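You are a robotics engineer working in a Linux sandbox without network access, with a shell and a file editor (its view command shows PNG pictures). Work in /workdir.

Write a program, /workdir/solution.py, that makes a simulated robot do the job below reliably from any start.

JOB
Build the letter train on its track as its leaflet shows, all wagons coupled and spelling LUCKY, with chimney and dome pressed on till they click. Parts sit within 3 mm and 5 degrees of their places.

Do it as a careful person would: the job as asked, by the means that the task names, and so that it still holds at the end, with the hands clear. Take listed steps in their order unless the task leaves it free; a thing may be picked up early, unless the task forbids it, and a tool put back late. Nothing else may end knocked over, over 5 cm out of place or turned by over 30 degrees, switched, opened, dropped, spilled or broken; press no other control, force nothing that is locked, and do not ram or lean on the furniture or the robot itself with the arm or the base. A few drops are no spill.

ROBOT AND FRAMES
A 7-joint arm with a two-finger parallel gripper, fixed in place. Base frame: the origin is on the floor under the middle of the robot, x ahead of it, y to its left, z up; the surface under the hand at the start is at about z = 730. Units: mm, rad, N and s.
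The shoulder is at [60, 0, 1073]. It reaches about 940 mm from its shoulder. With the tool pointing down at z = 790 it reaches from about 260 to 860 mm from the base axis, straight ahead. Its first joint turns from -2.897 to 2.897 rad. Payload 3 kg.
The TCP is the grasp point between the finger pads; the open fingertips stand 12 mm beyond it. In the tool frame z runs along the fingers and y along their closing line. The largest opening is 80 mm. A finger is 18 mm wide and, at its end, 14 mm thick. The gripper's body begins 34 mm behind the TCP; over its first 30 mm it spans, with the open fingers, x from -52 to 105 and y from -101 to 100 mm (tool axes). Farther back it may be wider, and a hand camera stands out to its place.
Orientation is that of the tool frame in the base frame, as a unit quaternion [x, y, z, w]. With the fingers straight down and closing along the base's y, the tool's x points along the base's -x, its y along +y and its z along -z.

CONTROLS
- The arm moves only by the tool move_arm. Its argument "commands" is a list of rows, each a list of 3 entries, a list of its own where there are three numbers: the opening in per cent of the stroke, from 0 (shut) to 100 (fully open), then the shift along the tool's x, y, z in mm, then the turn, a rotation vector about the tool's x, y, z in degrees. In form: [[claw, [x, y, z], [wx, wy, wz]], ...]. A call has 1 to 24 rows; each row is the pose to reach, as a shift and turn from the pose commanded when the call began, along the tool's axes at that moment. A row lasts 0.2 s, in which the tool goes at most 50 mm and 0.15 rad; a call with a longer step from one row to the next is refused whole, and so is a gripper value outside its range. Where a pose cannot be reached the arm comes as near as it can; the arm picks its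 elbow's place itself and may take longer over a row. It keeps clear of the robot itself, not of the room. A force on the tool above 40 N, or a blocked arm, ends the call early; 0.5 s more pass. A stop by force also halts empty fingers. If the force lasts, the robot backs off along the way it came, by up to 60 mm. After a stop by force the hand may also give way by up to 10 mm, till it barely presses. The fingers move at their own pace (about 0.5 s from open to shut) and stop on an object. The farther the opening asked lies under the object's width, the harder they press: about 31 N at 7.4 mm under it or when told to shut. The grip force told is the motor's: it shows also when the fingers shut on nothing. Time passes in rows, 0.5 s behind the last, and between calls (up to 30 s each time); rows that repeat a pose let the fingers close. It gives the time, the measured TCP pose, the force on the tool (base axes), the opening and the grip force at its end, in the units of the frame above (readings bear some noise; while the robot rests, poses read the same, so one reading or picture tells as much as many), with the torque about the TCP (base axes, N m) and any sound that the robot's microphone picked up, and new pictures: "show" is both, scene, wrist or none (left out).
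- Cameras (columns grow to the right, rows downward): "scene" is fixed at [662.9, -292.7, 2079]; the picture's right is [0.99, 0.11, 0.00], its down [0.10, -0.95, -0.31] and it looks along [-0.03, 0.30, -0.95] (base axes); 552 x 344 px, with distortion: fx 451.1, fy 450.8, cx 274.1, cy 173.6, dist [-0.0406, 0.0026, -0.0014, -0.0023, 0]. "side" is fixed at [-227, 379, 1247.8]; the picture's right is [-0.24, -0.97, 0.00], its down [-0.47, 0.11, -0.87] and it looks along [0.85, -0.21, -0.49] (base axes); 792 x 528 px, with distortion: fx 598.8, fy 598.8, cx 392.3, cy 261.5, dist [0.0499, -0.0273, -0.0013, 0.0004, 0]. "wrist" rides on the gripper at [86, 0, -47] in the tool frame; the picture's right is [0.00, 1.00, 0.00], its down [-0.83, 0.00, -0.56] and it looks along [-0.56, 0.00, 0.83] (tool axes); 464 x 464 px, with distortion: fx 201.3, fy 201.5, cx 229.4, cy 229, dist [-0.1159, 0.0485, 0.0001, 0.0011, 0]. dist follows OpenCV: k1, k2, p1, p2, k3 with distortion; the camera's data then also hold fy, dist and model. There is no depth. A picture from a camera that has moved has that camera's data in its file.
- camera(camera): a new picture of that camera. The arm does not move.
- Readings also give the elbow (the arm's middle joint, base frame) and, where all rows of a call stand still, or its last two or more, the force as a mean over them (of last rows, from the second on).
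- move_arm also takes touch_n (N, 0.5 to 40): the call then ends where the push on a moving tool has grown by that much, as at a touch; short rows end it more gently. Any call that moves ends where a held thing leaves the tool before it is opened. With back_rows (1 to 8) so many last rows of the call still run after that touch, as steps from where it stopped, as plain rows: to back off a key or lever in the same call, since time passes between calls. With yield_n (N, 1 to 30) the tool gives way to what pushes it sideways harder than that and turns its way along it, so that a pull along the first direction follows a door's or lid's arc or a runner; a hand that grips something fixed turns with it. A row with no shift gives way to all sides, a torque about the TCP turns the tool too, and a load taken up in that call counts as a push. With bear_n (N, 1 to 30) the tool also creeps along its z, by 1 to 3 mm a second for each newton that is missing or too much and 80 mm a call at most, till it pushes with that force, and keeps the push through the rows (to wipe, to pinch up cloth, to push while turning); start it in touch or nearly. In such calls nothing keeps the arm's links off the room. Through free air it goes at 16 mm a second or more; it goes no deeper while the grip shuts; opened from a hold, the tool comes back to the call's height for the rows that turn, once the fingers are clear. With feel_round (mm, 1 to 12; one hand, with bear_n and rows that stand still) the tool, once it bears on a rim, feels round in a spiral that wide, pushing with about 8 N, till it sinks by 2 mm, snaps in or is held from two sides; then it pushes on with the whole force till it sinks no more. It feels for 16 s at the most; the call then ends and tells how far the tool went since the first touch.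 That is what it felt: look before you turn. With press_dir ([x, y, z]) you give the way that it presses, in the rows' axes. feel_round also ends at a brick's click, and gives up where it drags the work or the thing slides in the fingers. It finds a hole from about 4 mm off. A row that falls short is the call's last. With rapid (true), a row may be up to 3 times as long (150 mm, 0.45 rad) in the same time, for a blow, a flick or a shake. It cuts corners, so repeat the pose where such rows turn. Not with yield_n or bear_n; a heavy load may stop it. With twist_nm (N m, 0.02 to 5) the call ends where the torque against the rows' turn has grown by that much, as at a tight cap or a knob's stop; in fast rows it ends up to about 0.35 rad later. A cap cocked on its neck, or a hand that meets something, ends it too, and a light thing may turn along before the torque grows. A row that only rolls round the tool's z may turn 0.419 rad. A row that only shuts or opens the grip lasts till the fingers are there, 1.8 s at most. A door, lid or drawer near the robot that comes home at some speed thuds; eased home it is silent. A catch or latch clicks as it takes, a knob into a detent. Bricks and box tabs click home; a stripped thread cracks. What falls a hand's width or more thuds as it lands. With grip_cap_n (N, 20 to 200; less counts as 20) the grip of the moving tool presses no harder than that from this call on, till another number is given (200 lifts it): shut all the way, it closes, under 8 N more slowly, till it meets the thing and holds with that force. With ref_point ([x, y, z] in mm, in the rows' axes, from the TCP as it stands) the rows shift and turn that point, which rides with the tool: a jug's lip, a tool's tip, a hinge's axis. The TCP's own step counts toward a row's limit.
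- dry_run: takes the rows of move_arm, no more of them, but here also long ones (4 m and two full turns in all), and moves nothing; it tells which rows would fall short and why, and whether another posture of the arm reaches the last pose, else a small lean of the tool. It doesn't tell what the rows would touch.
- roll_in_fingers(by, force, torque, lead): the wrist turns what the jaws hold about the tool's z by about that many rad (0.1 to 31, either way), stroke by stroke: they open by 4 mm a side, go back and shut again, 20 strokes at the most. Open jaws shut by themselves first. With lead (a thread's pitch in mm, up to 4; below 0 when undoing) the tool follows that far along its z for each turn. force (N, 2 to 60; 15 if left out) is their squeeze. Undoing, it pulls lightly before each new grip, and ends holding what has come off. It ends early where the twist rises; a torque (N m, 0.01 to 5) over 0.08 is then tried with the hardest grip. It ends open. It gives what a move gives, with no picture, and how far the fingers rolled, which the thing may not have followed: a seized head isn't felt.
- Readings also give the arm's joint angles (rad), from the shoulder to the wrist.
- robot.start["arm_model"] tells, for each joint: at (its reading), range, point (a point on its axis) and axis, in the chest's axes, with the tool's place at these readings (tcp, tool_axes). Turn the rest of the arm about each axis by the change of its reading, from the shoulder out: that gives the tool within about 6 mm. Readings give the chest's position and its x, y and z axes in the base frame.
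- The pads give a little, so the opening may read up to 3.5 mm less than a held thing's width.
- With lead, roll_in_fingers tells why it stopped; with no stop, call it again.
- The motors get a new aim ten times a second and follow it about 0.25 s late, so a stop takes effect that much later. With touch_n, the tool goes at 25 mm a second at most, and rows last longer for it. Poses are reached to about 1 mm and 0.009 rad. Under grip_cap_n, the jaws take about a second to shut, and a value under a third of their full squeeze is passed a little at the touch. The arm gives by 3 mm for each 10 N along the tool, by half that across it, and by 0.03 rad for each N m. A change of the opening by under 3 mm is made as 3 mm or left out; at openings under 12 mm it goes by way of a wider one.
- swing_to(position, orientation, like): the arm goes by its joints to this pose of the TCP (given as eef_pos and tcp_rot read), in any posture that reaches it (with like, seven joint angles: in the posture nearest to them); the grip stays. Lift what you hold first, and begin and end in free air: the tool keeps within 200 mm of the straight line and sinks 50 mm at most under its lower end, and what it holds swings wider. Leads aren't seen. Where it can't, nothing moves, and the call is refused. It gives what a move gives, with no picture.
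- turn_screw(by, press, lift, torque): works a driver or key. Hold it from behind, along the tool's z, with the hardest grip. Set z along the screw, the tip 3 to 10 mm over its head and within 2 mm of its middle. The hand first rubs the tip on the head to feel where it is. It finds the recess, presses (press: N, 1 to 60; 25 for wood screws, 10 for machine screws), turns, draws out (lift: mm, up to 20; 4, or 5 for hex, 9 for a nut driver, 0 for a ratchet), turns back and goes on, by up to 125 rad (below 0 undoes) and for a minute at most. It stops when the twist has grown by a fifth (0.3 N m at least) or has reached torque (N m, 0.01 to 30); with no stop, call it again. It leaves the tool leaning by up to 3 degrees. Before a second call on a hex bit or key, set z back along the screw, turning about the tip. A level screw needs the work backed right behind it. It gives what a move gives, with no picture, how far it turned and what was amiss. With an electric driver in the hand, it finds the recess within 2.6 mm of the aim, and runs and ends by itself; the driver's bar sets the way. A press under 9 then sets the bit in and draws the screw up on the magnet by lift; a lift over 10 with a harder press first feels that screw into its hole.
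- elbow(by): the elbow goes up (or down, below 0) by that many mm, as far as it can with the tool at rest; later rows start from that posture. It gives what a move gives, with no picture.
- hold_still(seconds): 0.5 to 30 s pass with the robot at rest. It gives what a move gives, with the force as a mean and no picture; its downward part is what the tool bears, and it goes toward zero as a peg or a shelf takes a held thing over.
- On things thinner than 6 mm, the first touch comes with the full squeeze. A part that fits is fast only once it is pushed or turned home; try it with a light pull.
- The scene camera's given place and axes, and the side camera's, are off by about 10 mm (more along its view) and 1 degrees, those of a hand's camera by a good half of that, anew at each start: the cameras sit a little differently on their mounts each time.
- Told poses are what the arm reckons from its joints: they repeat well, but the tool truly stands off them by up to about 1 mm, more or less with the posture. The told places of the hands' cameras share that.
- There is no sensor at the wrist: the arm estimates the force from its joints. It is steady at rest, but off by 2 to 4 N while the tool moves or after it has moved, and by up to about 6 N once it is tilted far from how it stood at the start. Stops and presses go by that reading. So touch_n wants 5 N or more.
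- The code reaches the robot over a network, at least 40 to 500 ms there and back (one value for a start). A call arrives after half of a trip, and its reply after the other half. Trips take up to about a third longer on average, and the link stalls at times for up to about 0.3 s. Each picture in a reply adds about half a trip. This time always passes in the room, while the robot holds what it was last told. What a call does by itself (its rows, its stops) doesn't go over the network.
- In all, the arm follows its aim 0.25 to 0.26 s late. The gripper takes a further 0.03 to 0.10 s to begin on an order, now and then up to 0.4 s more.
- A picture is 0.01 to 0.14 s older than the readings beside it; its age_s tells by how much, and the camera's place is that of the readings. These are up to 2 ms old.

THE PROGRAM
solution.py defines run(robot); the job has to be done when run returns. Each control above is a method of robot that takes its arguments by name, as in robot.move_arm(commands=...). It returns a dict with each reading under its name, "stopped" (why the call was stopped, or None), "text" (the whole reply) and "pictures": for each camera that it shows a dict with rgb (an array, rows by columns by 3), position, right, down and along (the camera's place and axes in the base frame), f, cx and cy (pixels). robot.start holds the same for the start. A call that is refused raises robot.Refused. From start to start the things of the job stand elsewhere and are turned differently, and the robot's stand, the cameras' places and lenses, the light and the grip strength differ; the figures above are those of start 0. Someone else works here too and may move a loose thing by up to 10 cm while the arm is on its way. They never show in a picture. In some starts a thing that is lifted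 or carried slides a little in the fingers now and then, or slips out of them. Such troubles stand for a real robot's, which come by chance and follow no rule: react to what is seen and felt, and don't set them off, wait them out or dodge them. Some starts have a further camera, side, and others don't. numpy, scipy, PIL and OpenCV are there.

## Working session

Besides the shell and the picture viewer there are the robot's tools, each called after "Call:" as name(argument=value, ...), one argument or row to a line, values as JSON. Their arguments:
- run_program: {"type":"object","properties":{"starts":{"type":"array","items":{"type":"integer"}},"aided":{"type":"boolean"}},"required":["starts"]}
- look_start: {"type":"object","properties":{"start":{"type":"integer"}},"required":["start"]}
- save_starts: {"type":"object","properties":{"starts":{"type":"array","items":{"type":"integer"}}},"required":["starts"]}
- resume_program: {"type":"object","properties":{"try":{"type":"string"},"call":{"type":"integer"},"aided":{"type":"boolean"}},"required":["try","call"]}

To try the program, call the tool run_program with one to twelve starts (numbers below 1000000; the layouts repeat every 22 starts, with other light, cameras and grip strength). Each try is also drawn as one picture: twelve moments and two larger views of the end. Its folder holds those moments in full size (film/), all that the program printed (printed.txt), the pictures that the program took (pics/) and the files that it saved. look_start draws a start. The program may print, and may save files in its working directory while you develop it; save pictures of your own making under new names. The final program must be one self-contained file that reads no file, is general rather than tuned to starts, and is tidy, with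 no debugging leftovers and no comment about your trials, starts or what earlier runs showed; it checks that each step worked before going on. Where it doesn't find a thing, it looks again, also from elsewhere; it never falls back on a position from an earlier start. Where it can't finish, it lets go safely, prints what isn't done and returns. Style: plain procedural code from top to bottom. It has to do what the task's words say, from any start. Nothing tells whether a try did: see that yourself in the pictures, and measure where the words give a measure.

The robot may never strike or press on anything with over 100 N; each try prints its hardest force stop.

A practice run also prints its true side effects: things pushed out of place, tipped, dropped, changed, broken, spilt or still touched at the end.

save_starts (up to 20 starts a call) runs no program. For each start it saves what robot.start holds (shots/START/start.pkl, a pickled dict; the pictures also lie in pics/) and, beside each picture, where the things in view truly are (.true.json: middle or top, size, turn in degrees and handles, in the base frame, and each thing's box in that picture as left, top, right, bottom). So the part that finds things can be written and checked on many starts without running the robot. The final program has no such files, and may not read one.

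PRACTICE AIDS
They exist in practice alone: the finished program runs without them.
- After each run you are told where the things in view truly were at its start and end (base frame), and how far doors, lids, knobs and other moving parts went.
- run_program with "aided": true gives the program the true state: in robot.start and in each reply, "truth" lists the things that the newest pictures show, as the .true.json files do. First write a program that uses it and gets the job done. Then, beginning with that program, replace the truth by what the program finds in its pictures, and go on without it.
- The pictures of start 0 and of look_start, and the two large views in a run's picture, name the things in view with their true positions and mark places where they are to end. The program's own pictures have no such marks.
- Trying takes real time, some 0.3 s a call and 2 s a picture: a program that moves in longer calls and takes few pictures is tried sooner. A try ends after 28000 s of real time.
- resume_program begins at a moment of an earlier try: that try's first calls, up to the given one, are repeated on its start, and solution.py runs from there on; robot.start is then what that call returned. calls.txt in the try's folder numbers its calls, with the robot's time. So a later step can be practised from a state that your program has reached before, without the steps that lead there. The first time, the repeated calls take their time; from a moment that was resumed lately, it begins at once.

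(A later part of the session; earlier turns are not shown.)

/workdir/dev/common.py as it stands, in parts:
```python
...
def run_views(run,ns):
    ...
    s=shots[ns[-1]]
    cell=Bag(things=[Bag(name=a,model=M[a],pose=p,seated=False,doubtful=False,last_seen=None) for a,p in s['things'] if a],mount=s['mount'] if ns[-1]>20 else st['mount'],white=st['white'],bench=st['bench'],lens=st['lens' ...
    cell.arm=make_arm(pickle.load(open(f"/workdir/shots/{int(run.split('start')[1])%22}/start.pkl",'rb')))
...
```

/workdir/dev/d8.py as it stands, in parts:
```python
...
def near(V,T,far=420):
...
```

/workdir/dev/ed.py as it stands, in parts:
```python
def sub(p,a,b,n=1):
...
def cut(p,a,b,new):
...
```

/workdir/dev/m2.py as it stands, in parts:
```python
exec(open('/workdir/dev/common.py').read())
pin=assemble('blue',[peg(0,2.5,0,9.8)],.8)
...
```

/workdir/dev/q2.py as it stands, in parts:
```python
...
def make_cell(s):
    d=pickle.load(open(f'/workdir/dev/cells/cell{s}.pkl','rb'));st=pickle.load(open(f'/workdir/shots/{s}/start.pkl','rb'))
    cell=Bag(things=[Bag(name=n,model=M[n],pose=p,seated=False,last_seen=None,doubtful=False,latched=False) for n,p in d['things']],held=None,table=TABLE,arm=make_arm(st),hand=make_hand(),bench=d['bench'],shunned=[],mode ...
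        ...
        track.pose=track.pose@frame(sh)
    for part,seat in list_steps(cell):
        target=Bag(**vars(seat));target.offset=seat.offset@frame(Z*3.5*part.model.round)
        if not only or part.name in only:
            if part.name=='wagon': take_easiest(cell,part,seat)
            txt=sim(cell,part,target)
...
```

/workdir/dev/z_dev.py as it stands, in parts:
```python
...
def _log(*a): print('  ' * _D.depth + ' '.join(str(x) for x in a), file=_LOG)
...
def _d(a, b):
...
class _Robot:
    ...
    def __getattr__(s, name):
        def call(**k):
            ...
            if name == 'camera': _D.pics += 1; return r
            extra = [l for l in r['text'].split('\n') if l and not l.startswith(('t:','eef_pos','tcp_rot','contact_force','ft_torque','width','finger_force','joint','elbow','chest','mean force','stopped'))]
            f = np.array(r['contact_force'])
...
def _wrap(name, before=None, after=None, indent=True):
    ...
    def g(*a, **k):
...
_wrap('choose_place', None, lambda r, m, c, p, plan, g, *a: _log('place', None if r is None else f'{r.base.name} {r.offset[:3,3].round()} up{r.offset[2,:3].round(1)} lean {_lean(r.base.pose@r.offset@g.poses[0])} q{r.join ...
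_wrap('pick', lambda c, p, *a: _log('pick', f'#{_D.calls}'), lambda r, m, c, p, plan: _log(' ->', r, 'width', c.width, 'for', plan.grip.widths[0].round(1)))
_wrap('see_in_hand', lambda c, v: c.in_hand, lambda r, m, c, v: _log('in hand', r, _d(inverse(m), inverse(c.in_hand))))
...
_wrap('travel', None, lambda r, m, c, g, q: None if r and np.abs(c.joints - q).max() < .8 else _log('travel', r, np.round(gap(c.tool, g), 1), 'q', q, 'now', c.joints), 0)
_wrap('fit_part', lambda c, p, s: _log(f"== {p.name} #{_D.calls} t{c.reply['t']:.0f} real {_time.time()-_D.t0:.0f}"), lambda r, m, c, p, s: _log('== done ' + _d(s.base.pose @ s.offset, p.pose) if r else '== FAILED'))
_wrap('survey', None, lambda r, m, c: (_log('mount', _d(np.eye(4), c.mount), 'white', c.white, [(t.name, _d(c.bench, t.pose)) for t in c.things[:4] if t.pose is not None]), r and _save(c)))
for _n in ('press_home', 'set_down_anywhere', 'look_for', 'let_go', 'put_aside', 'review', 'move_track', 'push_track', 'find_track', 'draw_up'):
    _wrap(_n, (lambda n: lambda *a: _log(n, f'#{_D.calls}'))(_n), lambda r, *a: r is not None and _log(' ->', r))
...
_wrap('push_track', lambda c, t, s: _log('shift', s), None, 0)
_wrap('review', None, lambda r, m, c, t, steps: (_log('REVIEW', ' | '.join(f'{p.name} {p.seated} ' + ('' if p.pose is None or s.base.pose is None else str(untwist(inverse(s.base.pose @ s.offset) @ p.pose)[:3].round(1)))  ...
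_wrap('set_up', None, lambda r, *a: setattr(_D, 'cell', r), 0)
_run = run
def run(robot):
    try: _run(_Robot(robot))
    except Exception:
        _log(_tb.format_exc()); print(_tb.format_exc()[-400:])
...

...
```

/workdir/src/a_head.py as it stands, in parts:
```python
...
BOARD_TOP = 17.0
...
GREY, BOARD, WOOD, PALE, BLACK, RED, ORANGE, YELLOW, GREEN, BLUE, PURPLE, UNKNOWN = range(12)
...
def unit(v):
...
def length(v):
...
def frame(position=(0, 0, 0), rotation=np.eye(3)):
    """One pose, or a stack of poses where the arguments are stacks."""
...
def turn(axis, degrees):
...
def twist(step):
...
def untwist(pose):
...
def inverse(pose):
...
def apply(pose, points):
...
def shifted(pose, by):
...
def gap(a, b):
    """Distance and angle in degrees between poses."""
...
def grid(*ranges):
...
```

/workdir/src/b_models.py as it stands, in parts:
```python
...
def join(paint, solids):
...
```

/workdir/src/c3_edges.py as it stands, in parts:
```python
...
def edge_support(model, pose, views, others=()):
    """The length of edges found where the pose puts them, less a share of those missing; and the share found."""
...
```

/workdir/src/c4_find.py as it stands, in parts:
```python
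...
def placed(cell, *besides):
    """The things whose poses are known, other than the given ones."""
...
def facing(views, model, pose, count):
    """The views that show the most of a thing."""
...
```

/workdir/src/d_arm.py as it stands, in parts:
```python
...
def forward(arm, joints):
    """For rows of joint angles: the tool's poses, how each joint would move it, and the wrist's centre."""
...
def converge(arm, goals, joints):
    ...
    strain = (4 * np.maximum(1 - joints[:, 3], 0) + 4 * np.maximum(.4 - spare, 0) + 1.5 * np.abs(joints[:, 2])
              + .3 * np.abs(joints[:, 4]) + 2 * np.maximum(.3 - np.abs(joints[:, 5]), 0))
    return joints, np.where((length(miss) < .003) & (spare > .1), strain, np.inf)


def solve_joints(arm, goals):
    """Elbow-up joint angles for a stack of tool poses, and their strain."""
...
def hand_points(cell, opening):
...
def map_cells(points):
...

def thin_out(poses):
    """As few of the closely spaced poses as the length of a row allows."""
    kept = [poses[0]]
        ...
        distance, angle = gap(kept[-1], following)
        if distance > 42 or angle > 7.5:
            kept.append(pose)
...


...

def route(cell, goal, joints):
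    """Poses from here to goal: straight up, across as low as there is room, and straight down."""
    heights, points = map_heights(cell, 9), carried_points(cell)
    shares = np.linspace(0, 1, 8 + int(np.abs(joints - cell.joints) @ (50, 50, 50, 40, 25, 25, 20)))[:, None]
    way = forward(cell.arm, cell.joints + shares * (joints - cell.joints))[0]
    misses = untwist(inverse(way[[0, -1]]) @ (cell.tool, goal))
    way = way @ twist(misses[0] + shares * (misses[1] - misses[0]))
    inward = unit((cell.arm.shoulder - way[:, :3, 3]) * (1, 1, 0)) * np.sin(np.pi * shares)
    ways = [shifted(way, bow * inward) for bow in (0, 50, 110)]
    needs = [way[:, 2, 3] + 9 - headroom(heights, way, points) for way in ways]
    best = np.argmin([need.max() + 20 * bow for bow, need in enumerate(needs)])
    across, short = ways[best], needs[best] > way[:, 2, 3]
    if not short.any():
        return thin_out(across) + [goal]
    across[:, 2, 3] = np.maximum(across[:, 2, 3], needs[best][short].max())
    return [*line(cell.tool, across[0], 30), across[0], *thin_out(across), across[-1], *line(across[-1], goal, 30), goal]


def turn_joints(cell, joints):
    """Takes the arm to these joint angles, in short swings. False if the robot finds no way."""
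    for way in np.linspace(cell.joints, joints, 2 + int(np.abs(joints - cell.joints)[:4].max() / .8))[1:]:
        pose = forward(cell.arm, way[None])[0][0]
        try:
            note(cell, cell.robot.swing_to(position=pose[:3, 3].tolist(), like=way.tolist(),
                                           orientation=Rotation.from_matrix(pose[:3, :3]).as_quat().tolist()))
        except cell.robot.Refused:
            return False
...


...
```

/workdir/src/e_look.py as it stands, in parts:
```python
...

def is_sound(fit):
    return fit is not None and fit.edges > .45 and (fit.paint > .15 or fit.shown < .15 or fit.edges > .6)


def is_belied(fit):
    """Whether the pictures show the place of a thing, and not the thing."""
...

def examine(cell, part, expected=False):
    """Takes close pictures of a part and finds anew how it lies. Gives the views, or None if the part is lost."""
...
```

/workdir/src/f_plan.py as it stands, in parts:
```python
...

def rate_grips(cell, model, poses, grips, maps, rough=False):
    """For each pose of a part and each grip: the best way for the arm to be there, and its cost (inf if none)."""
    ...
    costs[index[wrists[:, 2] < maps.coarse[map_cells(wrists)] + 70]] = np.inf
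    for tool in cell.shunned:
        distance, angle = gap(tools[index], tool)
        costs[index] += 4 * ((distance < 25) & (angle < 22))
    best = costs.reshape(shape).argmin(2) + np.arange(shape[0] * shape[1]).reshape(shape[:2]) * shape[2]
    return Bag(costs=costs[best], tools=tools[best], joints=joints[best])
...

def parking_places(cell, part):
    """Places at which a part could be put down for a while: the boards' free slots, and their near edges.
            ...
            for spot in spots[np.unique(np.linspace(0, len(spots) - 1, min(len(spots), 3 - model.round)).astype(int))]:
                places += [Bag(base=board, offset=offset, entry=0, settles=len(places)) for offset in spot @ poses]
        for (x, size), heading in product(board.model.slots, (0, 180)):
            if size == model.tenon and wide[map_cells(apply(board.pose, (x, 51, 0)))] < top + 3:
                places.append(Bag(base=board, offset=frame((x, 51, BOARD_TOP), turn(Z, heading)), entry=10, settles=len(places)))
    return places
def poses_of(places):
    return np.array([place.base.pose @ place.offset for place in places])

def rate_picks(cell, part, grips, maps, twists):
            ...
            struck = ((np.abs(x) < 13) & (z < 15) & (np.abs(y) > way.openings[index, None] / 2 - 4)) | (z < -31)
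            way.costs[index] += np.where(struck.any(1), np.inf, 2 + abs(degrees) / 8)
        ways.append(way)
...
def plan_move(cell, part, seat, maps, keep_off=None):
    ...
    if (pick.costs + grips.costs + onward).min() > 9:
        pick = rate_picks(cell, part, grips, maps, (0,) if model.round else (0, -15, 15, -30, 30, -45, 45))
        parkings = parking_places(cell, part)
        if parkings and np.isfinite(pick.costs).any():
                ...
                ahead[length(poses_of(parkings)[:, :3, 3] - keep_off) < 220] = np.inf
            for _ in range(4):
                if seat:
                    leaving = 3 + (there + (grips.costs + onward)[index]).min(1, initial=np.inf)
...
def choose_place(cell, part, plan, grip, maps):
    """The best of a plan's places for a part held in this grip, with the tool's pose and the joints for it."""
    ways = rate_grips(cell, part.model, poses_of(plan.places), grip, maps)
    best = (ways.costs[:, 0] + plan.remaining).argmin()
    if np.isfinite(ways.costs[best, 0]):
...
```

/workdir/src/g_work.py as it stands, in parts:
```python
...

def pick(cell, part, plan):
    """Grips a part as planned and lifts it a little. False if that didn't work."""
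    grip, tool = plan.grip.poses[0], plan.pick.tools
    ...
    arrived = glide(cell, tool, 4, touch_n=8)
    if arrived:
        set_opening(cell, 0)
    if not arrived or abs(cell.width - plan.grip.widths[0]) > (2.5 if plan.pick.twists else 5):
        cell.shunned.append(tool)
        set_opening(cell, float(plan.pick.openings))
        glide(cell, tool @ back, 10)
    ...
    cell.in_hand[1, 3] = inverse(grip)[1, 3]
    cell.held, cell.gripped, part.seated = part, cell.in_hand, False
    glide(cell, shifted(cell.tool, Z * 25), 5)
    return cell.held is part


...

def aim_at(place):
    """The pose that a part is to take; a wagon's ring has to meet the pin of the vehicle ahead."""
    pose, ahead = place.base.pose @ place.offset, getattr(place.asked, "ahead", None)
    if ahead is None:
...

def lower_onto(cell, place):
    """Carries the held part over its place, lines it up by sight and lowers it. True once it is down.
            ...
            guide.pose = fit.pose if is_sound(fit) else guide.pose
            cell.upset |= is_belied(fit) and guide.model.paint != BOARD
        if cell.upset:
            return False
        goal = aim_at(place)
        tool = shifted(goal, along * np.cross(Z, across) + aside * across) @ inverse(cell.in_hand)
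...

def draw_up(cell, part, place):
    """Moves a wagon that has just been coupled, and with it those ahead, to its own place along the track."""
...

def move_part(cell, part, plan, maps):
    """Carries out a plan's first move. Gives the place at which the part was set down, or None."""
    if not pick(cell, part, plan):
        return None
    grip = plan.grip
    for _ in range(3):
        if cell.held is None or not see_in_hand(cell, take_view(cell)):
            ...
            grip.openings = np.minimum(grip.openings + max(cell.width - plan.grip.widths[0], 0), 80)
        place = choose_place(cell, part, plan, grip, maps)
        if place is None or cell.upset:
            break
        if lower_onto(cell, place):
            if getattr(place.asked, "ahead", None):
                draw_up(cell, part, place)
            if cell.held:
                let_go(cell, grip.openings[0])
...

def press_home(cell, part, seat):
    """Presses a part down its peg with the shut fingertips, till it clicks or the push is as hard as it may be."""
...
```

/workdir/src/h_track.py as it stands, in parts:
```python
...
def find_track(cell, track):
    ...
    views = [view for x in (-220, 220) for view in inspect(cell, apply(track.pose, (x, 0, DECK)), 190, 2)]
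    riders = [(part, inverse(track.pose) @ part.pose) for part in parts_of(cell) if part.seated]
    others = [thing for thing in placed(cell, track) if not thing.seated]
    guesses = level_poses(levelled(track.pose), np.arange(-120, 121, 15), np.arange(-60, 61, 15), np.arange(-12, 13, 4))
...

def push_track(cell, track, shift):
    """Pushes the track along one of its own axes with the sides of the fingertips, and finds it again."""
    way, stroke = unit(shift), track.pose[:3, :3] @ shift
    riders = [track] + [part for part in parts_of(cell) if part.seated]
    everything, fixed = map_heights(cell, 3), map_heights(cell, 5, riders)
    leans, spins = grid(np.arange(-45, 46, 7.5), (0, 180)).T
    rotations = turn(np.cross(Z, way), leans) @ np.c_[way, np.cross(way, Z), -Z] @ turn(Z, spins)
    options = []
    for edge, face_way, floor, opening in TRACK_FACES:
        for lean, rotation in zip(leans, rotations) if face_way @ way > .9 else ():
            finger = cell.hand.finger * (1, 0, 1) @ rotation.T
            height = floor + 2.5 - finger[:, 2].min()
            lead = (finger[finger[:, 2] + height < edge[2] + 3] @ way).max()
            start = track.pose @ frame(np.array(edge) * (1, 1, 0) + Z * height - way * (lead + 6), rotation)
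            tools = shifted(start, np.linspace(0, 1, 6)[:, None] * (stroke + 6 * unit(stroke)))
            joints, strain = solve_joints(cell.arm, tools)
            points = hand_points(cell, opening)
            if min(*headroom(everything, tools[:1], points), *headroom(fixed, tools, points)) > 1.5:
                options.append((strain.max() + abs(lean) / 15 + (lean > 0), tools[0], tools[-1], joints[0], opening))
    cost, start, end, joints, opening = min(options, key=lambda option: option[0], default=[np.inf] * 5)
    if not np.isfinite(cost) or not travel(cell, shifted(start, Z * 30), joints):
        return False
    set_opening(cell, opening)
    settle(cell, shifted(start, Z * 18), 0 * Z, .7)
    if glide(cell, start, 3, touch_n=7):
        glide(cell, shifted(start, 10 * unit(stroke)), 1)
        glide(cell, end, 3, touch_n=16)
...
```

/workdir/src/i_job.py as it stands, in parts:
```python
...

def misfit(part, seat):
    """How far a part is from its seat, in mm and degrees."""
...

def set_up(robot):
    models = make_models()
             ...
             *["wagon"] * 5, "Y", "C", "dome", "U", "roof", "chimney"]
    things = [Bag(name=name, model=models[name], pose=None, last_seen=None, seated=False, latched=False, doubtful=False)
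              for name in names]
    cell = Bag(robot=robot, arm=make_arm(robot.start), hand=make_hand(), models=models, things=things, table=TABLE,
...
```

```bash
cd /workdir && cp -r src dev/src_022 && cat > /tmp/e.py <<'E'
import sys;sys.path.insert(0,'/workdir/dev')
from ed import *
# ---- arm
sub('src/d_arm.py','''              + .3 * np.abs(joints[:, 4]) + 2 * np.maximum(.3 - np.abs(joints[:, 5]), 0))''',
'''              + np.interp(np.abs(joints[:, 4]), (0, 2, 2.9), (0, .6, 5)) + 2 * np.maximum(.3 - np.abs(joints[:, 5]), 0))''')
sub('src/d_arm.py','''def thin_out(poses):
    """As few of the closely spaced poses as the length of a row allows."""''','''def thin_out(poses, stride):
    """As few of the closely spaced poses as rows of that length allow."""''')
sub('src/d_arm.py','if distance > 42 or angle > 7.5:','if distance > stride or angle > stride / 5.6:')
cut('src/d_arm.py','def route(','def turn_joints','''def route(cell, goal, joints):
    """Poses from here to goal: straight up, across as low as there is room, and straight down.

    A load is carried more slowly, and well in from the table's near edge.
    """
    heights, points, stride = map_heights(cell, 9), carried_points(cell), 30 if cell.held else 42
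    shares = np.linspace(0, 1, 16 + int(np.abs(joints - cell.joints) @ (70, 70, 70, 55, 35, 35, 30)))[:, None]
    way = forward(cell.arm, cell.joints + shares * (joints - cell.joints))[0]
    misses = untwist(inverse(way[[0, -1]]) @ (cell.tool, goal))
    way = way @ twist(misses[0] + shares * (misses[1] - misses[0]))
    inward = (cell.arm.shoulder - way[:, :3, 3]) * (1, 1, 0)
    ways = [shifted(way, bow * unit(inward) * np.sin(np.pi * shares)) for bow in (0, 50, 110)]
    for way in ways if cell.held else ():
        exposed = np.clip(-180 - apply(inverse(cell.bench), way[:, :3, 3])[:, 1], 0, np.maximum(770 - length(inward), 0))
        ramp = np.minimum(shares, 1 - shares) * (gap(cell.tool, goal)[0] + 4 * gap(cell.tool, goal)[1]) * 1.5
        way[:, :3, 3] += np.minimum(exposed[:, None], ramp) * cell.bench[:3, 1]
    needs = [way[:, 2, 3] + 9 - headroom(heights, way, points) for way in ways]
    best = np.argmin([need.max() + 20 * bow for bow, need in enumerate(needs)])
    across, short = ways[best], needs[best] > way[:, 2, 3]
    if not short.any():
        return thin_out(across, stride) + [goal]
    across[:, 2, 3] = np.maximum(across[:, 2, 3], needs[best][short].max())
    return [*line(cell.tool, across[0], 30), across[0], *thin_out(across, stride), across[-1], *line(across[-1], goal, 30), goal]


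''')
# ---- look
cut('src/e_look.py','def is_sound','def is_belied','''def riders_of(cell, base):
    """All that sits on a thing, each after what it sits on."""
    direct = [part for part in parts_of(cell) if part.seated and part.seat.base is base]
    return direct + [rider for part in direct for rider in riders_of(cell, part)]


def home_of(thing):
    """Where a thing belongs, counted from the track as it lies."""
    return home_of(thing.seat.base) @ thing.seat.offset if thing.seat else thing.pose


def vehicle_of(part):
    return vehicle_of(part.seat.base) if part.seat.base.seat else part


def is_sound(fit):
    """Whether enough of a thing's edges are found; the better its paint shows, the fewer will do."""
    return fit is not None and fit.edges > (
        .52 if fit.shown < .15 else np.interp(fit.paint, (.1, .2, .7, .9), (.6, .45, .45, .36)))


''')
sub('src/e_look.py','''def examine(cell''','''def follow_vehicle(cell, vehicle, views):
    """Finds how far a vehicle has rolled along the track, by its own edges and those of all that it carries."""
    group = [(part, part.pose, facing(views, part.model, part.pose, 4)) for part in [vehicle] + riders_of(cell, vehicle)]
    along = vehicle.seat.base.pose[:3, 0]

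    def roll(by):
        for part, pose, _ in group:
            part.pose = shifted(pose, by * along)
        return sum(edge_support(part.model, part.pose, near, placed(cell, part))[0] for part, _, near in group) - abs(by)

    roll(max(np.arange(-6, 6.1, .6), key=roll))


def examine(cell''')
# ---- plan
sub('src/f_plan.py','''        pick = rate_picks(cell, part, grips, maps, (0,) if model.round else (0, -15, 15, -30, 30, -45, 45))
''','''        if not model.round and pick.costs.min() > 6:
            pick = rate_picks(cell, part, grips, maps, (0, -8, 8, -16, 16, -24, 24))
''')
sub('src/f_plan.py','np.inf, 2 + abs(degrees) / 8)','np.inf, 4 + (degrees / 8) ** 2)')
# ---- work
sub('src/g_work.py','''def pick(cell, part, plan):
    """Grips a part as planned and lifts it a little. False if that didn't work."""''','''def grasp(cell, part, plan):
    """Grips a part as planned. False if that didn't work."""''')
sub('src/g_work.py','''    if arrived:
        set_opening(cell, 0)
''','''    if arrived:
        for opening in np.arange(cell.opening, max(plan.grip.widths[0], 12), -4) if plan.pick.twists else ():
            set_opening(cell, float(opening))
        set_opening(cell, 0)
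''')
sub('src/g_work.py','''    cell.held, cell.gripped, part.seated = part, cell.in_hand, False
    glide(cell, shifted(cell.tool, Z * 25), 5)
    return cell.held is part
''','''    cell.held, cell.gripped = part, cell.in_hand
    return True
''')
cut('src/g_work.py','def draw_up','def move_part','''def draw_up(cell):
    """Rolls the vehicle that the held part is, or is plugged into, to its own place along the track."""
    part, start, home = cell.held, cell.held.pose, home_of(cell.held)
    along, vehicle = home[:3, 0], vehicle_of(part)
    for _ in range(5):
        miss = (home - part.pose)[:3, 3] @ along
        if abs(miss) > .7:
            glide(cell, shifted(cell.tool, np.clip(miss, -1.5, 1.5) * along + .2 * Z), 1, touch_n=7)
        if cell.held is None:
            return
    for other in [vehicle] + riders_of(cell, vehicle):
        if other is not part:
            other.pose = shifted(other.pose, along * ((part.pose - start)[:3, 3] @ along))


def set_down_anywhere(cell):
    """Lowers the held part onto the nearest roomy spot of a board, just as it is held, and lets go."""
    part = cell.held
    spots = np.vstack([apply(board.pose, grid(np.arange(-110, 111, 20), (-45, -15, 15), [BOARD_TOP]))
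                       for board in placed(cell) if board.model.paint == BOARD])
    crowding = sum(map_heights(cell, part.model.radius + margin)[map_cells(spots)] - spots[:, 2] for margin in (6, 16, 30))
    tools = shifted(cell.tool, spots - middle_of(part))
    tools[:, 2, 3] += 20 - headroom(map_heights(cell, 5), tools, carried_points(cell))
    joints, strain = solve_joints(cell.arm, tools)
    costs = strain + crowding / 5 + length(spots - middle_of(part)) / 200
    if np.isfinite(costs.min()):
        travel(cell, tools[costs.argmin()], joints[costs.argmin()])
    if cell.held:
        room = headroom(map_heights(cell, 2), cell.tool[None], carried_points(cell))[0]
        glide(cell, shifted(cell.tool, -Z * max(room + 1, 0)), 2, touch_n=6)
    if cell.held:
        let_go(cell, min(cell.width + 14, 80))


''')
sub('src/g_work.py','''    if not pick(cell, part, plan):
        return None
    grip = plan.grip
''','''    if not grasp(cell, part, plan):
        return None
    glide(cell, shifted(cell.tool, Z * 25), 5)
    grip = plan.grip
''')
sub('src/g_work.py','''        place = choose_place(cell, part, plan, grip, maps)
        if place is None or cell.upset:
            break
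        if lower_onto(cell, place):
            if getattr(place.asked, "ahead", None):
                draw_up(cell, part, place)
''','''        place = None if cell.upset else choose_place(cell, part, plan, grip, maps)
        if place is None:
            parkings = parking_places(cell, part)
            place = choose_place(cell, part, Bag(places=parkings, remaining=[-p.entry / 4 for p in parkings]), grip, maps)
        if place is None:
            break
        if lower_onto(cell, place):
            if place.asked is part.seat and not part.model.round:
                draw_up(cell)
''')
sub('src/g_work.py','''            cell.upset |= is_belied(fit) and guide.model.paint != BOARD
        if cell.upset:
            return False
''','''            if is_belied(fit) and guide.model.paint != BOARD:
                cell.upset = True
                return False
''')
sub('src/g_work.py','''getattr(place.asked, "ahead", None)''','''place.asked.ahead''',0)
sub('src/f_plan.py','entry=0, settles','entry=0, ahead=None, settles')
sub('src/f_plan.py','''                places.append(Bag(base=board, offset=frame((x, 51, BOARD_TOP), turn(Z, heading)), entry=10, settles=len(places)))''','''                offset = frame((x, 51, BOARD_TOP), turn(Z, heading))
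                places.append(Bag(base=board, offset=offset, entry=10, ahead=None, settles=len(places)))''')
sub('src/f_plan.py','''    return np.array([place.base.pose @ place.offset for place in places])''','''    return np.reshape([place.base.pose @ place.offset for place in places], (-1, 4, 4))''')
sub('src/f_plan.py','''    ways = rate_grips(cell, part.model, poses_of(plan.places), grip, maps)
    best =''','''    if not plan.places:
        return None
    ways = rate_grips(cell, part.model, poses_of(plan.places), grip, maps)
    best =''')
cut('src/g_work.py','def press_home',None,'''def press_home(cell, part, again):
    """Presses a part down its peg with the shut fingertips, till it clicks or the push is as hard as it may be.

    Where the hand has to lean, the tips' low edge goes over the peg: a push on the rim would jam the part.
    """
    bearing, lean, spin = grid(np.arange(0, 360, 15), (0, 8, 16, 24, 36), (0, 180)).T
    rotations = turn(Z, bearing) @ turn(Y, 180 - lean) @ turn(Z, spin)
    tips = 12 * Z - (6.5 + again) * np.sign(rotations[:, 2, :1].round(3)) * X
    tools = frame(apply(part.pose, part.model.high * Z), rotations) @ frame(-tips)
    joints, strain = solve_joints(cell.arm, tools)
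    costs = strain + lean / 6 + .1 * length(joints - cell.joints) * (-1) ** again
    costs[hand_room(cell, map_heights(cell, 4, [part]), tools, 0 * lean) < 4] = np.inf
    best = costs.argmin()
    if not np.isfinite(costs[best]) or not travel(cell, shifted(tools[best], Z * 25), joints[best]):
        return
    tool = tools[best]
    set_opening(cell, 0)
    settle(cell, shifted(tool, Z * 7), tips[best], .5)
    idle = np.array(cell.reply["contact_force"])
    glide(cell, shifted(tool, Z * -7), 2, touch_n=5)
    for _ in range(20):
        push = cell.reply["contact_force"] - idle
        if cell.clicked or cell.reply["stopped"] and push[2] > 20 or push[2] > 34 or cell.tool[2, 3] < tool[2, 3] - 8:
            break
        glide(cell, shifted(cell.tool, push * (.25, .25, 0) - 2.5 * Z), 4)
    for _ in range(2):
        glide(cell, shifted(tool, Z * 25), 8)


''')
# ---- track
cut('src/h_track.py','def push_track','    cost, start, end','''def push_track(cell, track, shift):
    """Pushes the track along one of its own axes with the sides of the fingertips, and finds it again.

    The fingers are spread to keep it straight, and shut where the hand has to lean sideways to reach it.
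    """
    way, along = unit(shift), track.pose[:3, :3] @ unit(shift)
    across, riders = np.cross(Z, way), [track] + riders_of(cell, track)
    everything, fixed = map_heights(cell, 3), map_heights(cell, 5, riders)
    options = []
    for (edge, face_way, floor, spread), (lean, tilt, spin), share in product(
            TRACK_FACES, grid(np.arange(-45, 46, 7.5), (0, -10, 10, -20, 20), (0, 180)), (1, .5)):
        if face_way @ way > .9:
            rotation = turn(way, tilt) @ turn(across, lean) @ np.c_[way, -across, -Z] @ turn(Z, spin)
            opening = 0 if tilt else spread
            fingers = hand_points(cell, opening)[:2 * len(cell.hand.finger)] @ rotation.T
            height = floor + 2.5 - fingers[:, 2].min()
            tips = fingers[fingers[:, 2] + height < edge[2] + 3]
            place = np.array(edge) * (1, 1, 0) + Z * height - way * ((tips @ way).max() + 6) - across * (tips @ across).mean()
            start = track.pose @ frame(place, rotation)
            tools = shifted(start, np.linspace(0, share * length(shift) + 6, 6)[:, None] * along)
            points = hand_points(cell, opening)
            if min(*headroom(everything, tools[:1], points), *headroom(fixed, tools, points)) > 1.5:
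                joints, strain = solve_joints(cell.arm, tools)
                cost = strain.max() + abs(lean) / 15 + (lean > 0) + abs(tilt) / 4 + 8 * (1 - share)
                options.append((cost, tools[0], tools[-1], joints[0], opening))
''')
sub('src/h_track.py','unit(stroke)','along',0)
sub('src/h_track.py','for part in parts_of(cell) if part.seated]\n    others','for part in riders_of(cell, track)]\n    others')
sub('src/h_track.py','''    for _ in range(4):
        miss = apply''','''    for _ in range(6):
        miss = apply''')
# ---- job
cut('src/i_job.py','def misfit','def set_up','''def misfit(part):
    """How far a part is from its seat, in mm and degrees."""
    relative = inverse(part.seat.base.pose @ part.seat.offset) @ part.pose
    distance, angle = gap(relative @ part.model.twins, np.eye(4))
    return distance.min(), np.degrees(np.arccos(min(relative[2, 2], 1))) / 3 if part.model.round else angle.min()


def sits(part, distance, angle):
    """Whether a part is on its seat. A vehicle may have rolled a little, since the train is trued up at the end."""
    rolled = 0 if part.seat.base.seat else np.clip(apply(inverse(home_of(part)), part.pose[:3, 3])[0], -6, 6)
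    return np.less(misfit(Bag(**{**vars(part), "pose": part.pose @ frame(-rolled * X)})), (distance, angle)).all()


def take_easiest(cell, wagon):
    """The wagons are alike: lets this one stand for the loose one that is easiest to bring to its seat."""
    def cost(other):
        pick, onward = direct_costs(cell, other, wagon.seat, map_room(cell, [other]))
        return min((pick.costs + other.model.grips.costs + onward).min(), 30 - 10 * np.isfinite(pick.costs).any())

    loose = [other for other in named(cell, "wagon") if other.pose is not None and not other.seated]
    easiest = min(loose, key=cost, default=wagon)
    (wagon.pose, wagon.last_seen), (easiest.pose, easiest.last_seen) = (easiest.pose, easiest.last_seen), (wagon.pose, wagon.last_seen)


def fit_part(cell, part):
    """Brings a part to its seat and makes sure that it sits. False if many tries fail, or what it sits on has moved."""
    seat, place, presses, stuck = part.seat, None, 0, 0
    cell.upset, cell.clicked = False, part.latched
    if part.name == "wagon" and (part.pose is None or misfit(part)[0] > 20):
        take_easiest(cell, part)
    for _ in range(14):
        if cell.upset or stuck == 3 or part.pose is None and not look_for(cell, part):
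            break
        views = examine(cell, part, place is seat)
        if not views:
            continue
        if misfit(part)[0] < 20:
            if seat.base.seat:
                follow_vehicle(cell, vehicle_of(part), views)
            update(cell, seat.base, views, hold_of(seat.base))
        part.latched = part.model.round and cell.clicked and sits(part, 5.5, 90)
        if sits(part, 2.2, 3.5) and part.latched == part.model.round and (not seat.ahead or is_coupled(part)):
            part.seated = True
            break
        if part.model.round and sits(part, 5.5, 4) and presses < 3:
            press_home(cell, part, presses)
            presses += 1
        elif not part.latched:
            maps = map_room(cell, [part])
            plan = plan_move(cell, part, seat, maps)
            if plan:
                cell.clicked, presses = False, 0
                place = move_part(cell, part, plan, maps)
            else:
                stuck += 1
                for other in blockers(cell, part, seat):
                    put_aside(cell, other, middle_of(part))
    return part.seated


def is_coupled(wagon):
    return length(ring_miss(wagon.pose, wagon.seat.ahead)) < 3.5


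def still_sits(cell, part, views):
    """Whether a seated part is still on its seat; where the views leave a doubt, close pictures decide."""
    if not part.seat.base.seat:
        follow_vehicle(cell, part, views)
    pose, fit = part.pose, refit(cell, part, views)
    if is_sound(fit):
        part.pose = fit.pose
    for _ in range(2):
        if is_sound(fit) and sits(part, 2.7, 4.5) and (not part.seat.ahead or is_coupled(part)):
            return True
        views = inspect(cell, middle_of(part), 105 + part.model.radius, 3)
        fit = refit(cell, part, views)
        part.pose = fit.pose if is_sound(fit) else pose
    return not (is_sound(fit) or is_belied(fit) or fit and fit.edges < .25)


def review(cell, track, steps):
    """Looks the train over. What no longer sits is marked, and what rests on it or hangs behind it is taken off."""
    find_track(cell, track)
    views = [view for x in (-180, -40, 80, 190) for view in inspect(cell, apply(track.pose, (x, 0, 60)), 180, 2)]
    resting = []
    for part in steps:
        if part.seated and not all(other.seated for other in (part.seat.base, part.seat.ahead) if other and other.seat):
            part.seated = False
            resting.append(part)
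        elif part.seated:
            part.seated = still_sits(cell, part, views)
    if any(part.latched for part in resting):
        return False
    for part in reversed(resting):
        put_aside(cell, part)
    return True


def true_up(cell, vehicles):
    """Where the train has rolled from its place, draws it back by one of its letters. False if there is no need or no way.

    The play in each coupling lets the other vehicles follow only to within 0.7 mm of their neighbours.
    """
    errors = np.abs([apply(inverse(home_of(vehicle)), vehicle.pose[:3, 3])[0] for vehicle in vehicles])
    numbers = np.arange(len(vehicles))
    left = np.minimum(errors, .5 + .7 * np.abs(numbers - numbers[:, None])).max(1)
    for number in sorted(numbers[1:], key=lambda number: (left[number], -errors[number])):
        letter = riders_of(cell, vehicles[number])[0]
        if errors.max() > 1.6 and errors[number] > .8:
            plan = plan_move(cell, letter, letter.seat, map_room(cell, [letter]))
            if plan and not plan.pick.twists and grasp(cell, letter, plan):
                draw_up(cell)
                if cell.held:
                    let_go(cell, plan.grip.openings[0])
                return True
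    return False


def build(cell, steps):
    """Goes through the steps, with the track drawn within reach for as long as it takes."""
    track = named(cell, "track")[0]
    home, shift = track.pose[:3, 3], needed_shift(cell, track)
    work, reached = apply(track.pose, shift), []
    while reached.count(max(reached, default=0)) < 2 and len(reached) < 6:
        if shift.any():
            move_track(cell, track, work, 15)
        if all(part.seated or fit_part(cell, part) for part in steps) and shift.any():
            move_track(cell, track, home, 15)
        fit_to_go_on = review(cell, track, steps)
        for _ in range(3):
            if all(part.seated for part in steps) and true_up(cell, steps[:6]):
                fit_to_go_on = review(cell, track, steps)
        reached.append(sum(part.seated for part in steps))
        if not fit_to_go_on or reached[-1] == len(steps):
            break
    if shift.any() and not move_track(cell, track, home, 35):
        print("Not done: the track is not back in its place.")


def list_steps(cell):
    """The parts in the leaflet's order. Each is given its seat: what it sits on, where, and how far it is lowered in."""
    def one(name):
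        return named(cell, name)[0]

    def step(part, base, x, z, entry, ahead=None):
        part.seat = Bag(base=base, offset=frame((x, 0, z)), entry=entry, ahead=ahead)
        return part

    track, chassis, boiler = one("track"), one("chassis"), one("boiler")
    wagons = sorted(named(cell, "wagon"),
                    key=lambda wagon: 999 if wagon.pose is None else apply(inverse(track.pose), middle_of(wagon))[0])
    return [step(chassis, track, -180.7, 17.9, 4),
            *(step(wagon, track, -83.7 + 74 * number, 17.9, 8, ahead)
              for number, (ahead, wagon) in enumerate(zip([chassis] + wagons, wagons))),
            step(boiler, chassis, -20, 27.7, 10), step(one("cab"), chassis, 31, 27.7, 10),
            step(one("roof"), one("cab"), 0, 51.7, 8),
            step(one("chimney"), boiler, -18.2, 37.5, 5), step(one("dome"), boiler, 10.7, 37.5, 5),
            *(step(one(name), wagon, 0, 27.7, 10) for name, wagon in zip("LUCKY", wagons))]


''')
sub('src/i_job.py','''pose=None, last_seen=None, seated=False, latched=False, doubtful=False)
              for name in names]''','''pose=None, last_seen=None, doubtful=False,
                  seat=None, seated=False, latched=False) for name in names]''')
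cut('src/g_work.py','def aim_at','def lower_onto','''def ring_miss(pose, ahead):
    """The way from the ring of a wagon in that pose to the pin of the vehicle ahead, in the wagon's frame."""
    return (apply(inverse(pose) @ ahead.pose, (ahead.model.high[0] - 4.8, 0, 0)) + 37 * X) * (1, 1, 0)


def aim_at(place):
    """The pose that a part is to take; a wagon's ring has to meet the pin of the vehicle ahead."""
    pose, ahead = place.base.pose @ place.offset, place.asked.ahead
    miss = ring_miss(pose, ahead) if ahead else np.zeros(3)
    return pose @ frame(miss - np.clip(miss, (-.5, -.2, 0), (.5, .2, 0)))


''')
E
python /tmp/e.py && grep -n 'poses_of\|3\.5' src/*.py | cut -c1-170
```

```text
src/b_models.py:192:    mouth = patch(circle((0, 0, 0), Z, 3.5), -Z, "black")
src/d_arm.py:256:    loop = [shifted(goal, by * away + out * aside) for by, out in ((9, 2), (9, 2), (7, 0), (3.5, 0), (0, 0))]
src/f_plan.py:26:            fits = ((outer[:, x, z] - top < .9) & (shank[:, x, np.maximum(z - 23, 0)] - top < 3.5)).all(0)
src/f_plan.py:168:def poses_of(places):
src/f_plan.py:205:    onward = rate_grips(cell, part.model, poses_of([seat]), grips, maps).costs[0] if seat else grips.costs + np.inf
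src/f_plan.py:224:            there = rate_grips(cell, model, poses_of(parkings), some(grips, index), maps, rough=True).costs
src/f_plan.py:227:                ahead[length(poses_of(parkings)[:, :3, 3] - keep_off) < 220] = np.inf
src/f_plan.py:264:    ways = rate_grips(cell, part.model, poses_of(plan.places), grip, maps)
src/i_job.py:44:        if sits(part, 2.2, 3.5) and part.latched == part.model.round and (not seat.ahead or is_coupled(part)):
src/i_job.py:64:    return length(ring_miss(wagon.pose, wagon.seat.ahead)) < 3.5
```

```bash
cd /workdir && cat > /tmp/e.py <<'E'
import sys;sys.path.insert(0,'/workdir/dev')
from ed import *
cut('src/i_job.py','def misfit','def take_easiest','''def roll_of(vehicle):
    """How far a vehicle stands behind its place on the track."""
    return apply(inverse(home_of(vehicle)), vehicle.pose[:3, 3])[0]


def sits(part, distance, degrees):
    """Whether a part is that near its seat, and coupled. A vehicle may have rolled a little, as it is trued up later."""
    seat = part.seat
    relative = inverse(seat.base.pose @ seat.offset) @ part.pose
    if vehicle_of(part) is part:
        relative[0, 3] -= np.clip(roll_of(part), -5, 5)
    angle = gap(relative @ part.model.twins, np.eye(4))[1].min()
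    if part.model.round:
        angle = np.degrees(np.arccos(min(relative[2, 2], 1))) / 3
    coupled = not seat.ahead or length(ring_miss(part.pose, seat.ahead)) < distance + 3
    return length(relative[:3, 3]) < distance and angle < degrees and coupled


''')
sub('src/i_job.py','misfit(part)[0] > 20','not sits(part, 20, 180)')
sub('src/i_job.py','misfit(part)[0] < 20','sits(part, 20, 180)')
sub('src/i_job.py',' and (not seat.ahead or is_coupled(part)):',':')
sub('src/i_job.py','sits(part, 5.5, 90)','sits(part, 5.5, 180)')
sub('src/i_job.py','press_home(cell, part, presses)','press_home(cell, part)')
cut('src/i_job.py','def is_coupled','def review','''def still_sits(cell, part, views):
    """Whether a seated part is still on its seat; where the views leave a doubt, close pictures decide."""
    for closer in (False, True, True):
        views = inspect(cell, middle_of(part), 105 + part.model.radius, 3) if closer else views
        if vehicle_of(part) is part:
            follow_vehicle(cell, part, views)
        fit = refit(cell, part, views)
        if is_sound(fit):
            part.pose = fit.pose
            if sits(part, 2.7, 4.5):
                return True
    return fit is None or fit.edges > .25 and not is_sound(fit) and not is_belied(fit)


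''')
sub('src/i_job.py','np.abs([apply(inverse(home_of(vehicle)), vehicle.pose[:3, 3])[0] for vehicle in vehicles])','np.abs([roll_of(vehicle) for vehicle in vehicles])')
sub('src/i_job.py','Bag(base=base, offset=frame((x, 0, z)), entry=entry, ahead=ahead)','make_place(base, frame((x, 0, z)), entry, ahead, proud=3.5 * part.model.round)')
sub('src/i_job.py','''    if shift.any() and not move_track(cell, track, home, 35):''','''    for vehicle in steps[:6]:
        vehicle.seated = vehicle.seated and abs(roll_of(vehicle)) < 3
    if shift.any() and not move_track(cell, track, home, 35):''')
sub('src/f_plan.py','def parking_places','''def make_place(base, offset, entry=0, ahead=None, proud=0, settles=None):
    """A pose on a base. A part is lowered in by entry, may couple to the one ahead, and is let go proud of the pose."""
    return Bag(base=base, offset=offset, entry=entry, ahead=ahead, proud=proud, settles=settles)


def parking_places''')
sub('src/f_plan.py','Bag(base=board, offset=offset, entry=0, ahead=None, settles=len(places))','make_place(board, offset, settles=len(places))')
sub('src/f_plan.py','''                offset = frame((x, 51, BOARD_TOP), turn(Z, heading))
                places.append(Bag(base=board, offset=offset, entry=10, ahead=None, settles=len(places)))''','''                places.append(make_place(board, frame((x, 51, BOARD_TOP), turn(Z, heading)), 10, settles=len(places)))''')
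sub('src/f_plan.py','np.reshape([place.base.pose @ place.offset for place in places], (-1, 4, 4))','np.array([shifted(place.base.pose @ place.offset, Z * place.proud) for place in places])')
sub('src/f_plan.py','''    for tool in cell.shunned:
        distance, angle = gap(tools[index], tool)
        costs[index] += 4 * ((distance < 25) & (angle < 22))
''','''    costs[index] += 4 * failures_near(cell, tools[index])
''')
sub('src/f_plan.py','def rate_grips','''def failures_near(cell, tools):
    """For each tool pose: how often one much like it has failed."""
    distances, angles = gap(tools, np.reshape(cell.shunned, (-1, 1, 4, 4)))
    return ((distances < 25) & (angles < 22)).sum(0)


def rate_grips''')
sub('src/g_work.py','def press_home(cell, part, again):','def press_home(cell, part):')
sub('src/g_work.py','(6.5 + again)','6.5')
sub('src/g_work.py',' * (-1) ** again',' + 2 * failures_near(cell, tools)')
sub('src/g_work.py','''    for _ in range(2):
        glide(cell, shifted(tool, Z * 25), 8)
''','''    if not cell.clicked:
        cell.shunned.append(tool)
    for _ in range(2):
        glide(cell, shifted(tool, Z * 25), 8)
''')
# dev
sub('dev/z_dev.py',"_wrap('pick',","_wrap('grasp',")
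cut('dev/z_dev.py',"_wrap('fit_part'","_wrap('survey'",'''_wrap('fit_part', lambda c, p: _log(f"== {p.name} #{_D.calls} t{c.reply['t']:.0f} real {_time.time()-_D.t0:.0f}"), lambda r, m, c, p: (_log('== done ' + _d(p.seat.base.pose @ p.seat.offset, p.pose) if r else '== FAILED'), _truth(c, 0)))
_wrap('follow_vehicle', lambda c, v, w: (v.pose, _time.time()), lambda r, m, c, v, w: _log(f'rolled {v.name} by {(inverse(m[0]) @ v.pose)[0, 3]:.1f} to {roll_of(v):.1f} {_time.time()-m[1]:.1f}s'), 0)
_wrap('draw_up', lambda c: (c.held, c.held.pose), lambda r, m, c: m[0].pose is not None and _log('drawn', *[(inverse(home_of(m[0])) @ p)[0, 3].round(1) for p in (m[1], m[0].pose)]), 0)
_NAMES = {'display track':'track','engine chassis':'chassis','engine boiler':'boiler','engine cab':'cab','cab roof':'roof','train wagon':'wagon','red letter':'L','orange letter':'U','yellow letter':'C','green letter':'K','purple letter':'Y','engine chimney':'chimney'}
def _truth(c, full):
    if 'truth' not in _D.robot.start: return
    T = []
    for cam in ('scene', 'side') if full else ('scene',):
        try: t = _D.robot.r.camera(camera=cam)['truth']; _D.calls += 1
        except Exception: continue
        T += [x for x in (t['things'] if isinstance(t, dict) else t) if x['centre'] not in [y['centre'] for y in T]]
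    tr = named(c, 'track')[0]; pose = tr.pose.copy(); out = []
    for t in T:
        if t['name'] == 'display track': e = apply(inverse(pose), t['centre']) - tr.model.middle * Z; pose = pose @ frame(e * (1, 1, 0)); out.append(f'track est {-e[:2].round(1)}')
    for p in parts_of(c):
        if p.seated and (full or vehicle_of(p) is p):
            home = pose @ inverse(tr.pose) @ home_of(p); near = [t for t in T if _NAMES.get(t['name']) == p.name and length(t['centre'] - apply(home, p.model.middle)) < 30]
            if near:
                e = apply(inverse(home), near[0]['centre']) - p.model.middle
                out.append(f"{p.name} {e.round(1)} t{near[0]['tilt']}" if full else f'{e[0]:.1f}({roll_of(p):.1f})')
    _log('TRUE' if full else 'true', ' | '.join(out))
''')
sub('dev/z_dev.py',"'find_track', 'draw_up')","'find_track', 'true_up')")
cut('dev/z_dev.py',"_wrap('review', None","_wrap('set_up'",'''_wrap('review', None, lambda r, m, c, t, steps: (_log('REVIEW', ' | '.join(f'{p.name} {"" if p.seated else "NO "}' + ('' if p.pose is None or p.seat.base.pose is None else str(untwist(inverse(p.seat.base.pose @ p.seat.offset) @ p.pose)[:3].round(1))) for p in steps)), _truth(c, 0)), 0)
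''')
sub('dev/z_dev.py','''    try: _run(_Robot(robot))
''','''    _D.robot = _Robot(robot)
    try: _run(_D.robot); _truth(_D.cell, 1)
''')
sub('dev/z_dev.py',"'mean force','stopped'))]","'mean force','stopped','joints allow','stops so far','truth'))]")
sub('dev/q2.py','latched=False)','latched=False,seat=None)')
sub('dev/q2.py','''    for part,seat in list_steps(cell):
        target=Bag(**vars(seat));target.offset=seat.offset@frame(Z*3.5*part.model.round)
''','''    for part in list_steps(cell):
        target=seat=part.seat
''')
sub('dev/q2.py','take_easiest(cell,part,seat)','take_easiest(cell,part)')
sub('dev/common.py','doubtful=False,last_seen=None)','doubtful=False,last_seen=None,seat=None)',0)
E
python /tmp/e.py && cd dev && (python q2.py 11 5 18 8 & python q2.py 13 16 20 3; wait)
```

```text
13 44 s shift[-140.    0.] aside Y:x13/44(9) aside chimney:y14/53(7) wagon:y44/45(16)>[1.0]y15/14(3) chimney:y23/59(7) dome:y0/0(3)
11 49 s shift[-180.    0.] wagon:blocked{}FAIL chimney:z6/6(15)>[0.1]y23/60(7) dome:y0/0(3)
16 19 s shift[  0. -40.] aside L:x12/12(7) chimney:y6/75(7) dome:y3/0(6)
5 25 s shift[-100.    0.] chimney:y14/53(16)>[-0.4]y23/60(7) dome:y0/0(3)
20 32 s chimney:y51/29(9) dome:y17/11(17)>[0.9]y0/0(4) Y:x34/2(16)>[-0.0]x62/30(9)
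18 36 s boiler:x4/5(10)>[0.4]x54/14(5) chimney:y21/60(7) dome:y18/14(22)>[-0.5]y29/33(12)>[0.9]y0/0(3)
3 17 s shift[-70.   0.] wagon:x50/44(16)>[1.0]y14/15(3) chimney:y23/60(7) dome:y1/0(3)
8 14 s shift[240.   0.] wagon:x15/14(11)>[1.0]y0/0(2) chimney:y23/60(7) dome:y14/15(6)
```

```bash
cd /workdir/dev && cat > q8.py <<'E'
from q2 import *
cell=make_cell(11);part=named(cell,'wagon')[4];track=cell.things[0];track.pose=track.pose@frame(needed_shift(cell,track))
for p in list_steps(cell):
    if p is part: break
    p.pose=home_of(p)
maps=map_room(cell,[part]+named(cell,"C")+named(cell,"L"));g=grips_of(part.model)
for tw in range(-40,0,4):
    w=rate_picks(cell,part,g,maps,(tw,));ok=np.isfinite(w.costs)
    print(tw,ok.sum(),[(lean(w.tools[i]),g.poses[i,:3,1].round().tolist(),g.poses[i,:3,3].round().tolist(),g.widths[i].round(),g.costs[i].round(1),w.costs[i].round(1)) for i in np.argsort(w.costs+g.costs)[:min(ok.sum(),3)]])
print(len(g.costs))
k=(abs(g.poses[:,1,1])>.9)&(g.poses[:,0,3]>24)&(g.poses[:,0,2]<-.5)&(g.poses[:,2,2]<.1)
for i in np.flatnonzero(k&(g.poses[:,1,1]>0)): print(g.poses[i,:3,2].round(2),g.poses[i,:3,3].round(),g.widths[i].round(),g.costs[i].round(1))
E
python q8.py | sed 's/np.float[0-9]*//g' | head -70
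```

```text
-40 0 []
-36 1 [(44, [0.0, 1.0, 0.0], [43.0, 0.0, 19.0], (10.0), (7.8), (27.3))]
-32 1 [(44, [0.0, 1.0, 0.0], [43.0, 0.0, 19.0], (10.0), (7.8), (22.8))]
-28 5 [(44, [0.0, 1.0, 0.0], [26.0, 0.0, 15.0], (45.0), (3.9), (20.7)), (44, [0.0, 1.0, 0.0], [29.0, 0.0, 18.0], (45.0), (4.9), (19.9)), (44, [0.0, 1.0, 0.0], [28.0, 0.0, 21.0], (45.0), (5.4), (20.1))]
-24 5 [(44, [0.0, 1.0, 0.0], [26.0, 0.0, 15.0], (45.0), (3.9), (17.6)), (44, [0.0, 1.0, 0.0], [29.0, 0.0, 18.0], (45.0), (4.9), (16.8)), (44, [0.0, 1.0, 0.0], [28.0, 0.0, 21.0], (45.0), (5.4), (17.0))]
-20 1 [(44, [0.0, 1.0, 0.0], [43.0, 0.0, 19.0], (10.0), (7.8), (13.1))]
-16 1 [(44, [0.0, 1.0, 0.0], [43.0, 0.0, 19.0], (10.0), (7.8), (11.2))]
-12 0 []
-8 0 []
-4 0 []
5718
[-0.71  0.   -0.71] [42.  0.  8.] 10.0 7.2
[-0.71  0.   -0.71] [28.  0.  8.] 45.0 4.6
[-0.71  0.   -0.71] [29.  0. 20.] 45.0 5.2
[-0.71  0.   -0.71] [25.  0. 27.] 45.0 6.0
[-0.87  0.   -0.5 ] [46.  0. 13.] 10.0 7.1
[-0.87  0.   -0.5 ] [30.  0.  4.] 45.0 5.6
[-0.87  0.   -0.5 ] [26.  0.  3.] 45.0 4.5
[-0.87  0.   -0.5 ] [25.  0.  5.] 45.0 4.1
[-0.87  0.   -0.5 ] [27.  0. 13.] 45.0 4.2
[-0.87  0.   -0.5 ] [33.  0. 19.] 45.0 6.2
[-0.87  0.   -0.5 ] [28.  0. 16.] 45.0 4.4
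[-0.87  0.   -0.5 ] [26.  0. 15.] 45.0 4.0
[-0.87  0.   -0.5 ] [26.  0. 19.] 45.0 4.4
[-0.87  0.   -0.5 ] [26.  0. 22.] 45.0 5.0
[-0.87  0.   -0.5 ] [25.  0. 21.] 45.0 4.5
[-0.87  0.   -0.5 ] [25.  0. 24.] 45.0 5.3
[-0.97  0.   -0.26] [24.  0.  4.] 45.0 4.2
[-0.97  0.   -0.26] [26.  0.  6.] 45.0 4.2
[-0.97  0.   -0.26] [27.  0.  9.] 45.0 4.3
[-0.97  0.   -0.26] [29.  0. 11.] 45.0 4.5
[-0.97  0.   -0.26] [25.  0. 10.] 45.0 3.7
[-0.97  0.   -0.26] [43.  0. 19.] 10.0 7.8
[-0.97  0.   -0.26] [26.  0. 15.] 45.0 3.9
[-0.97  0.   -0.26] [29.  0. 18.] 45.0 4.9
[-0.97  0.   -0.26] [28.  0. 21.] 45.0 5.4
[-0.97  0.   -0.26] [29.  0. 24.] 45.0 6.5
[-1.  0. -0.] [25.  0. -4.] 45.0 5.8
[-1.  0. -0.] [27.  0.  2.] 45.0 4.9
[-1.  0. -0.] [27.  0.  6.] 45.0 4.4
[-1.  0. -0.] [25.  0.  6.] 45.0 4.0
[-1.  0. -0.] [29.  0.  8.] 45.0 4.6
[-1.  0. -0.] [25.  0. 10.] 45.0 3.7
[-1.  0. -0.] [29.  0. 12.] 45.0 4.5
[-1.  0. -0.] [27.  0. 12.] 45.0 4.1
[-1.  0. -0.] [31.  0. 14.] 45.0 5.1
[-1.  0. -0.] [27.  0. 14.] 45.0 4.2
[-1.  0. -0.] [25.  0. 14.] 45.0 3.8
[-1.  0. -0.] [41.  0. 16.] 10.0 6.5
[-1.  0. -0.] [27.  0. 16.] 45.0 4.4
[-1.  0. -0.] [25.  0. 16.] 45.0 4.1
[-1.  0. -0.] [45.  0. 18.] 10.0 7.8
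[-1.  0. -0.] [25.  0. 20.] 45.0 4.6
```

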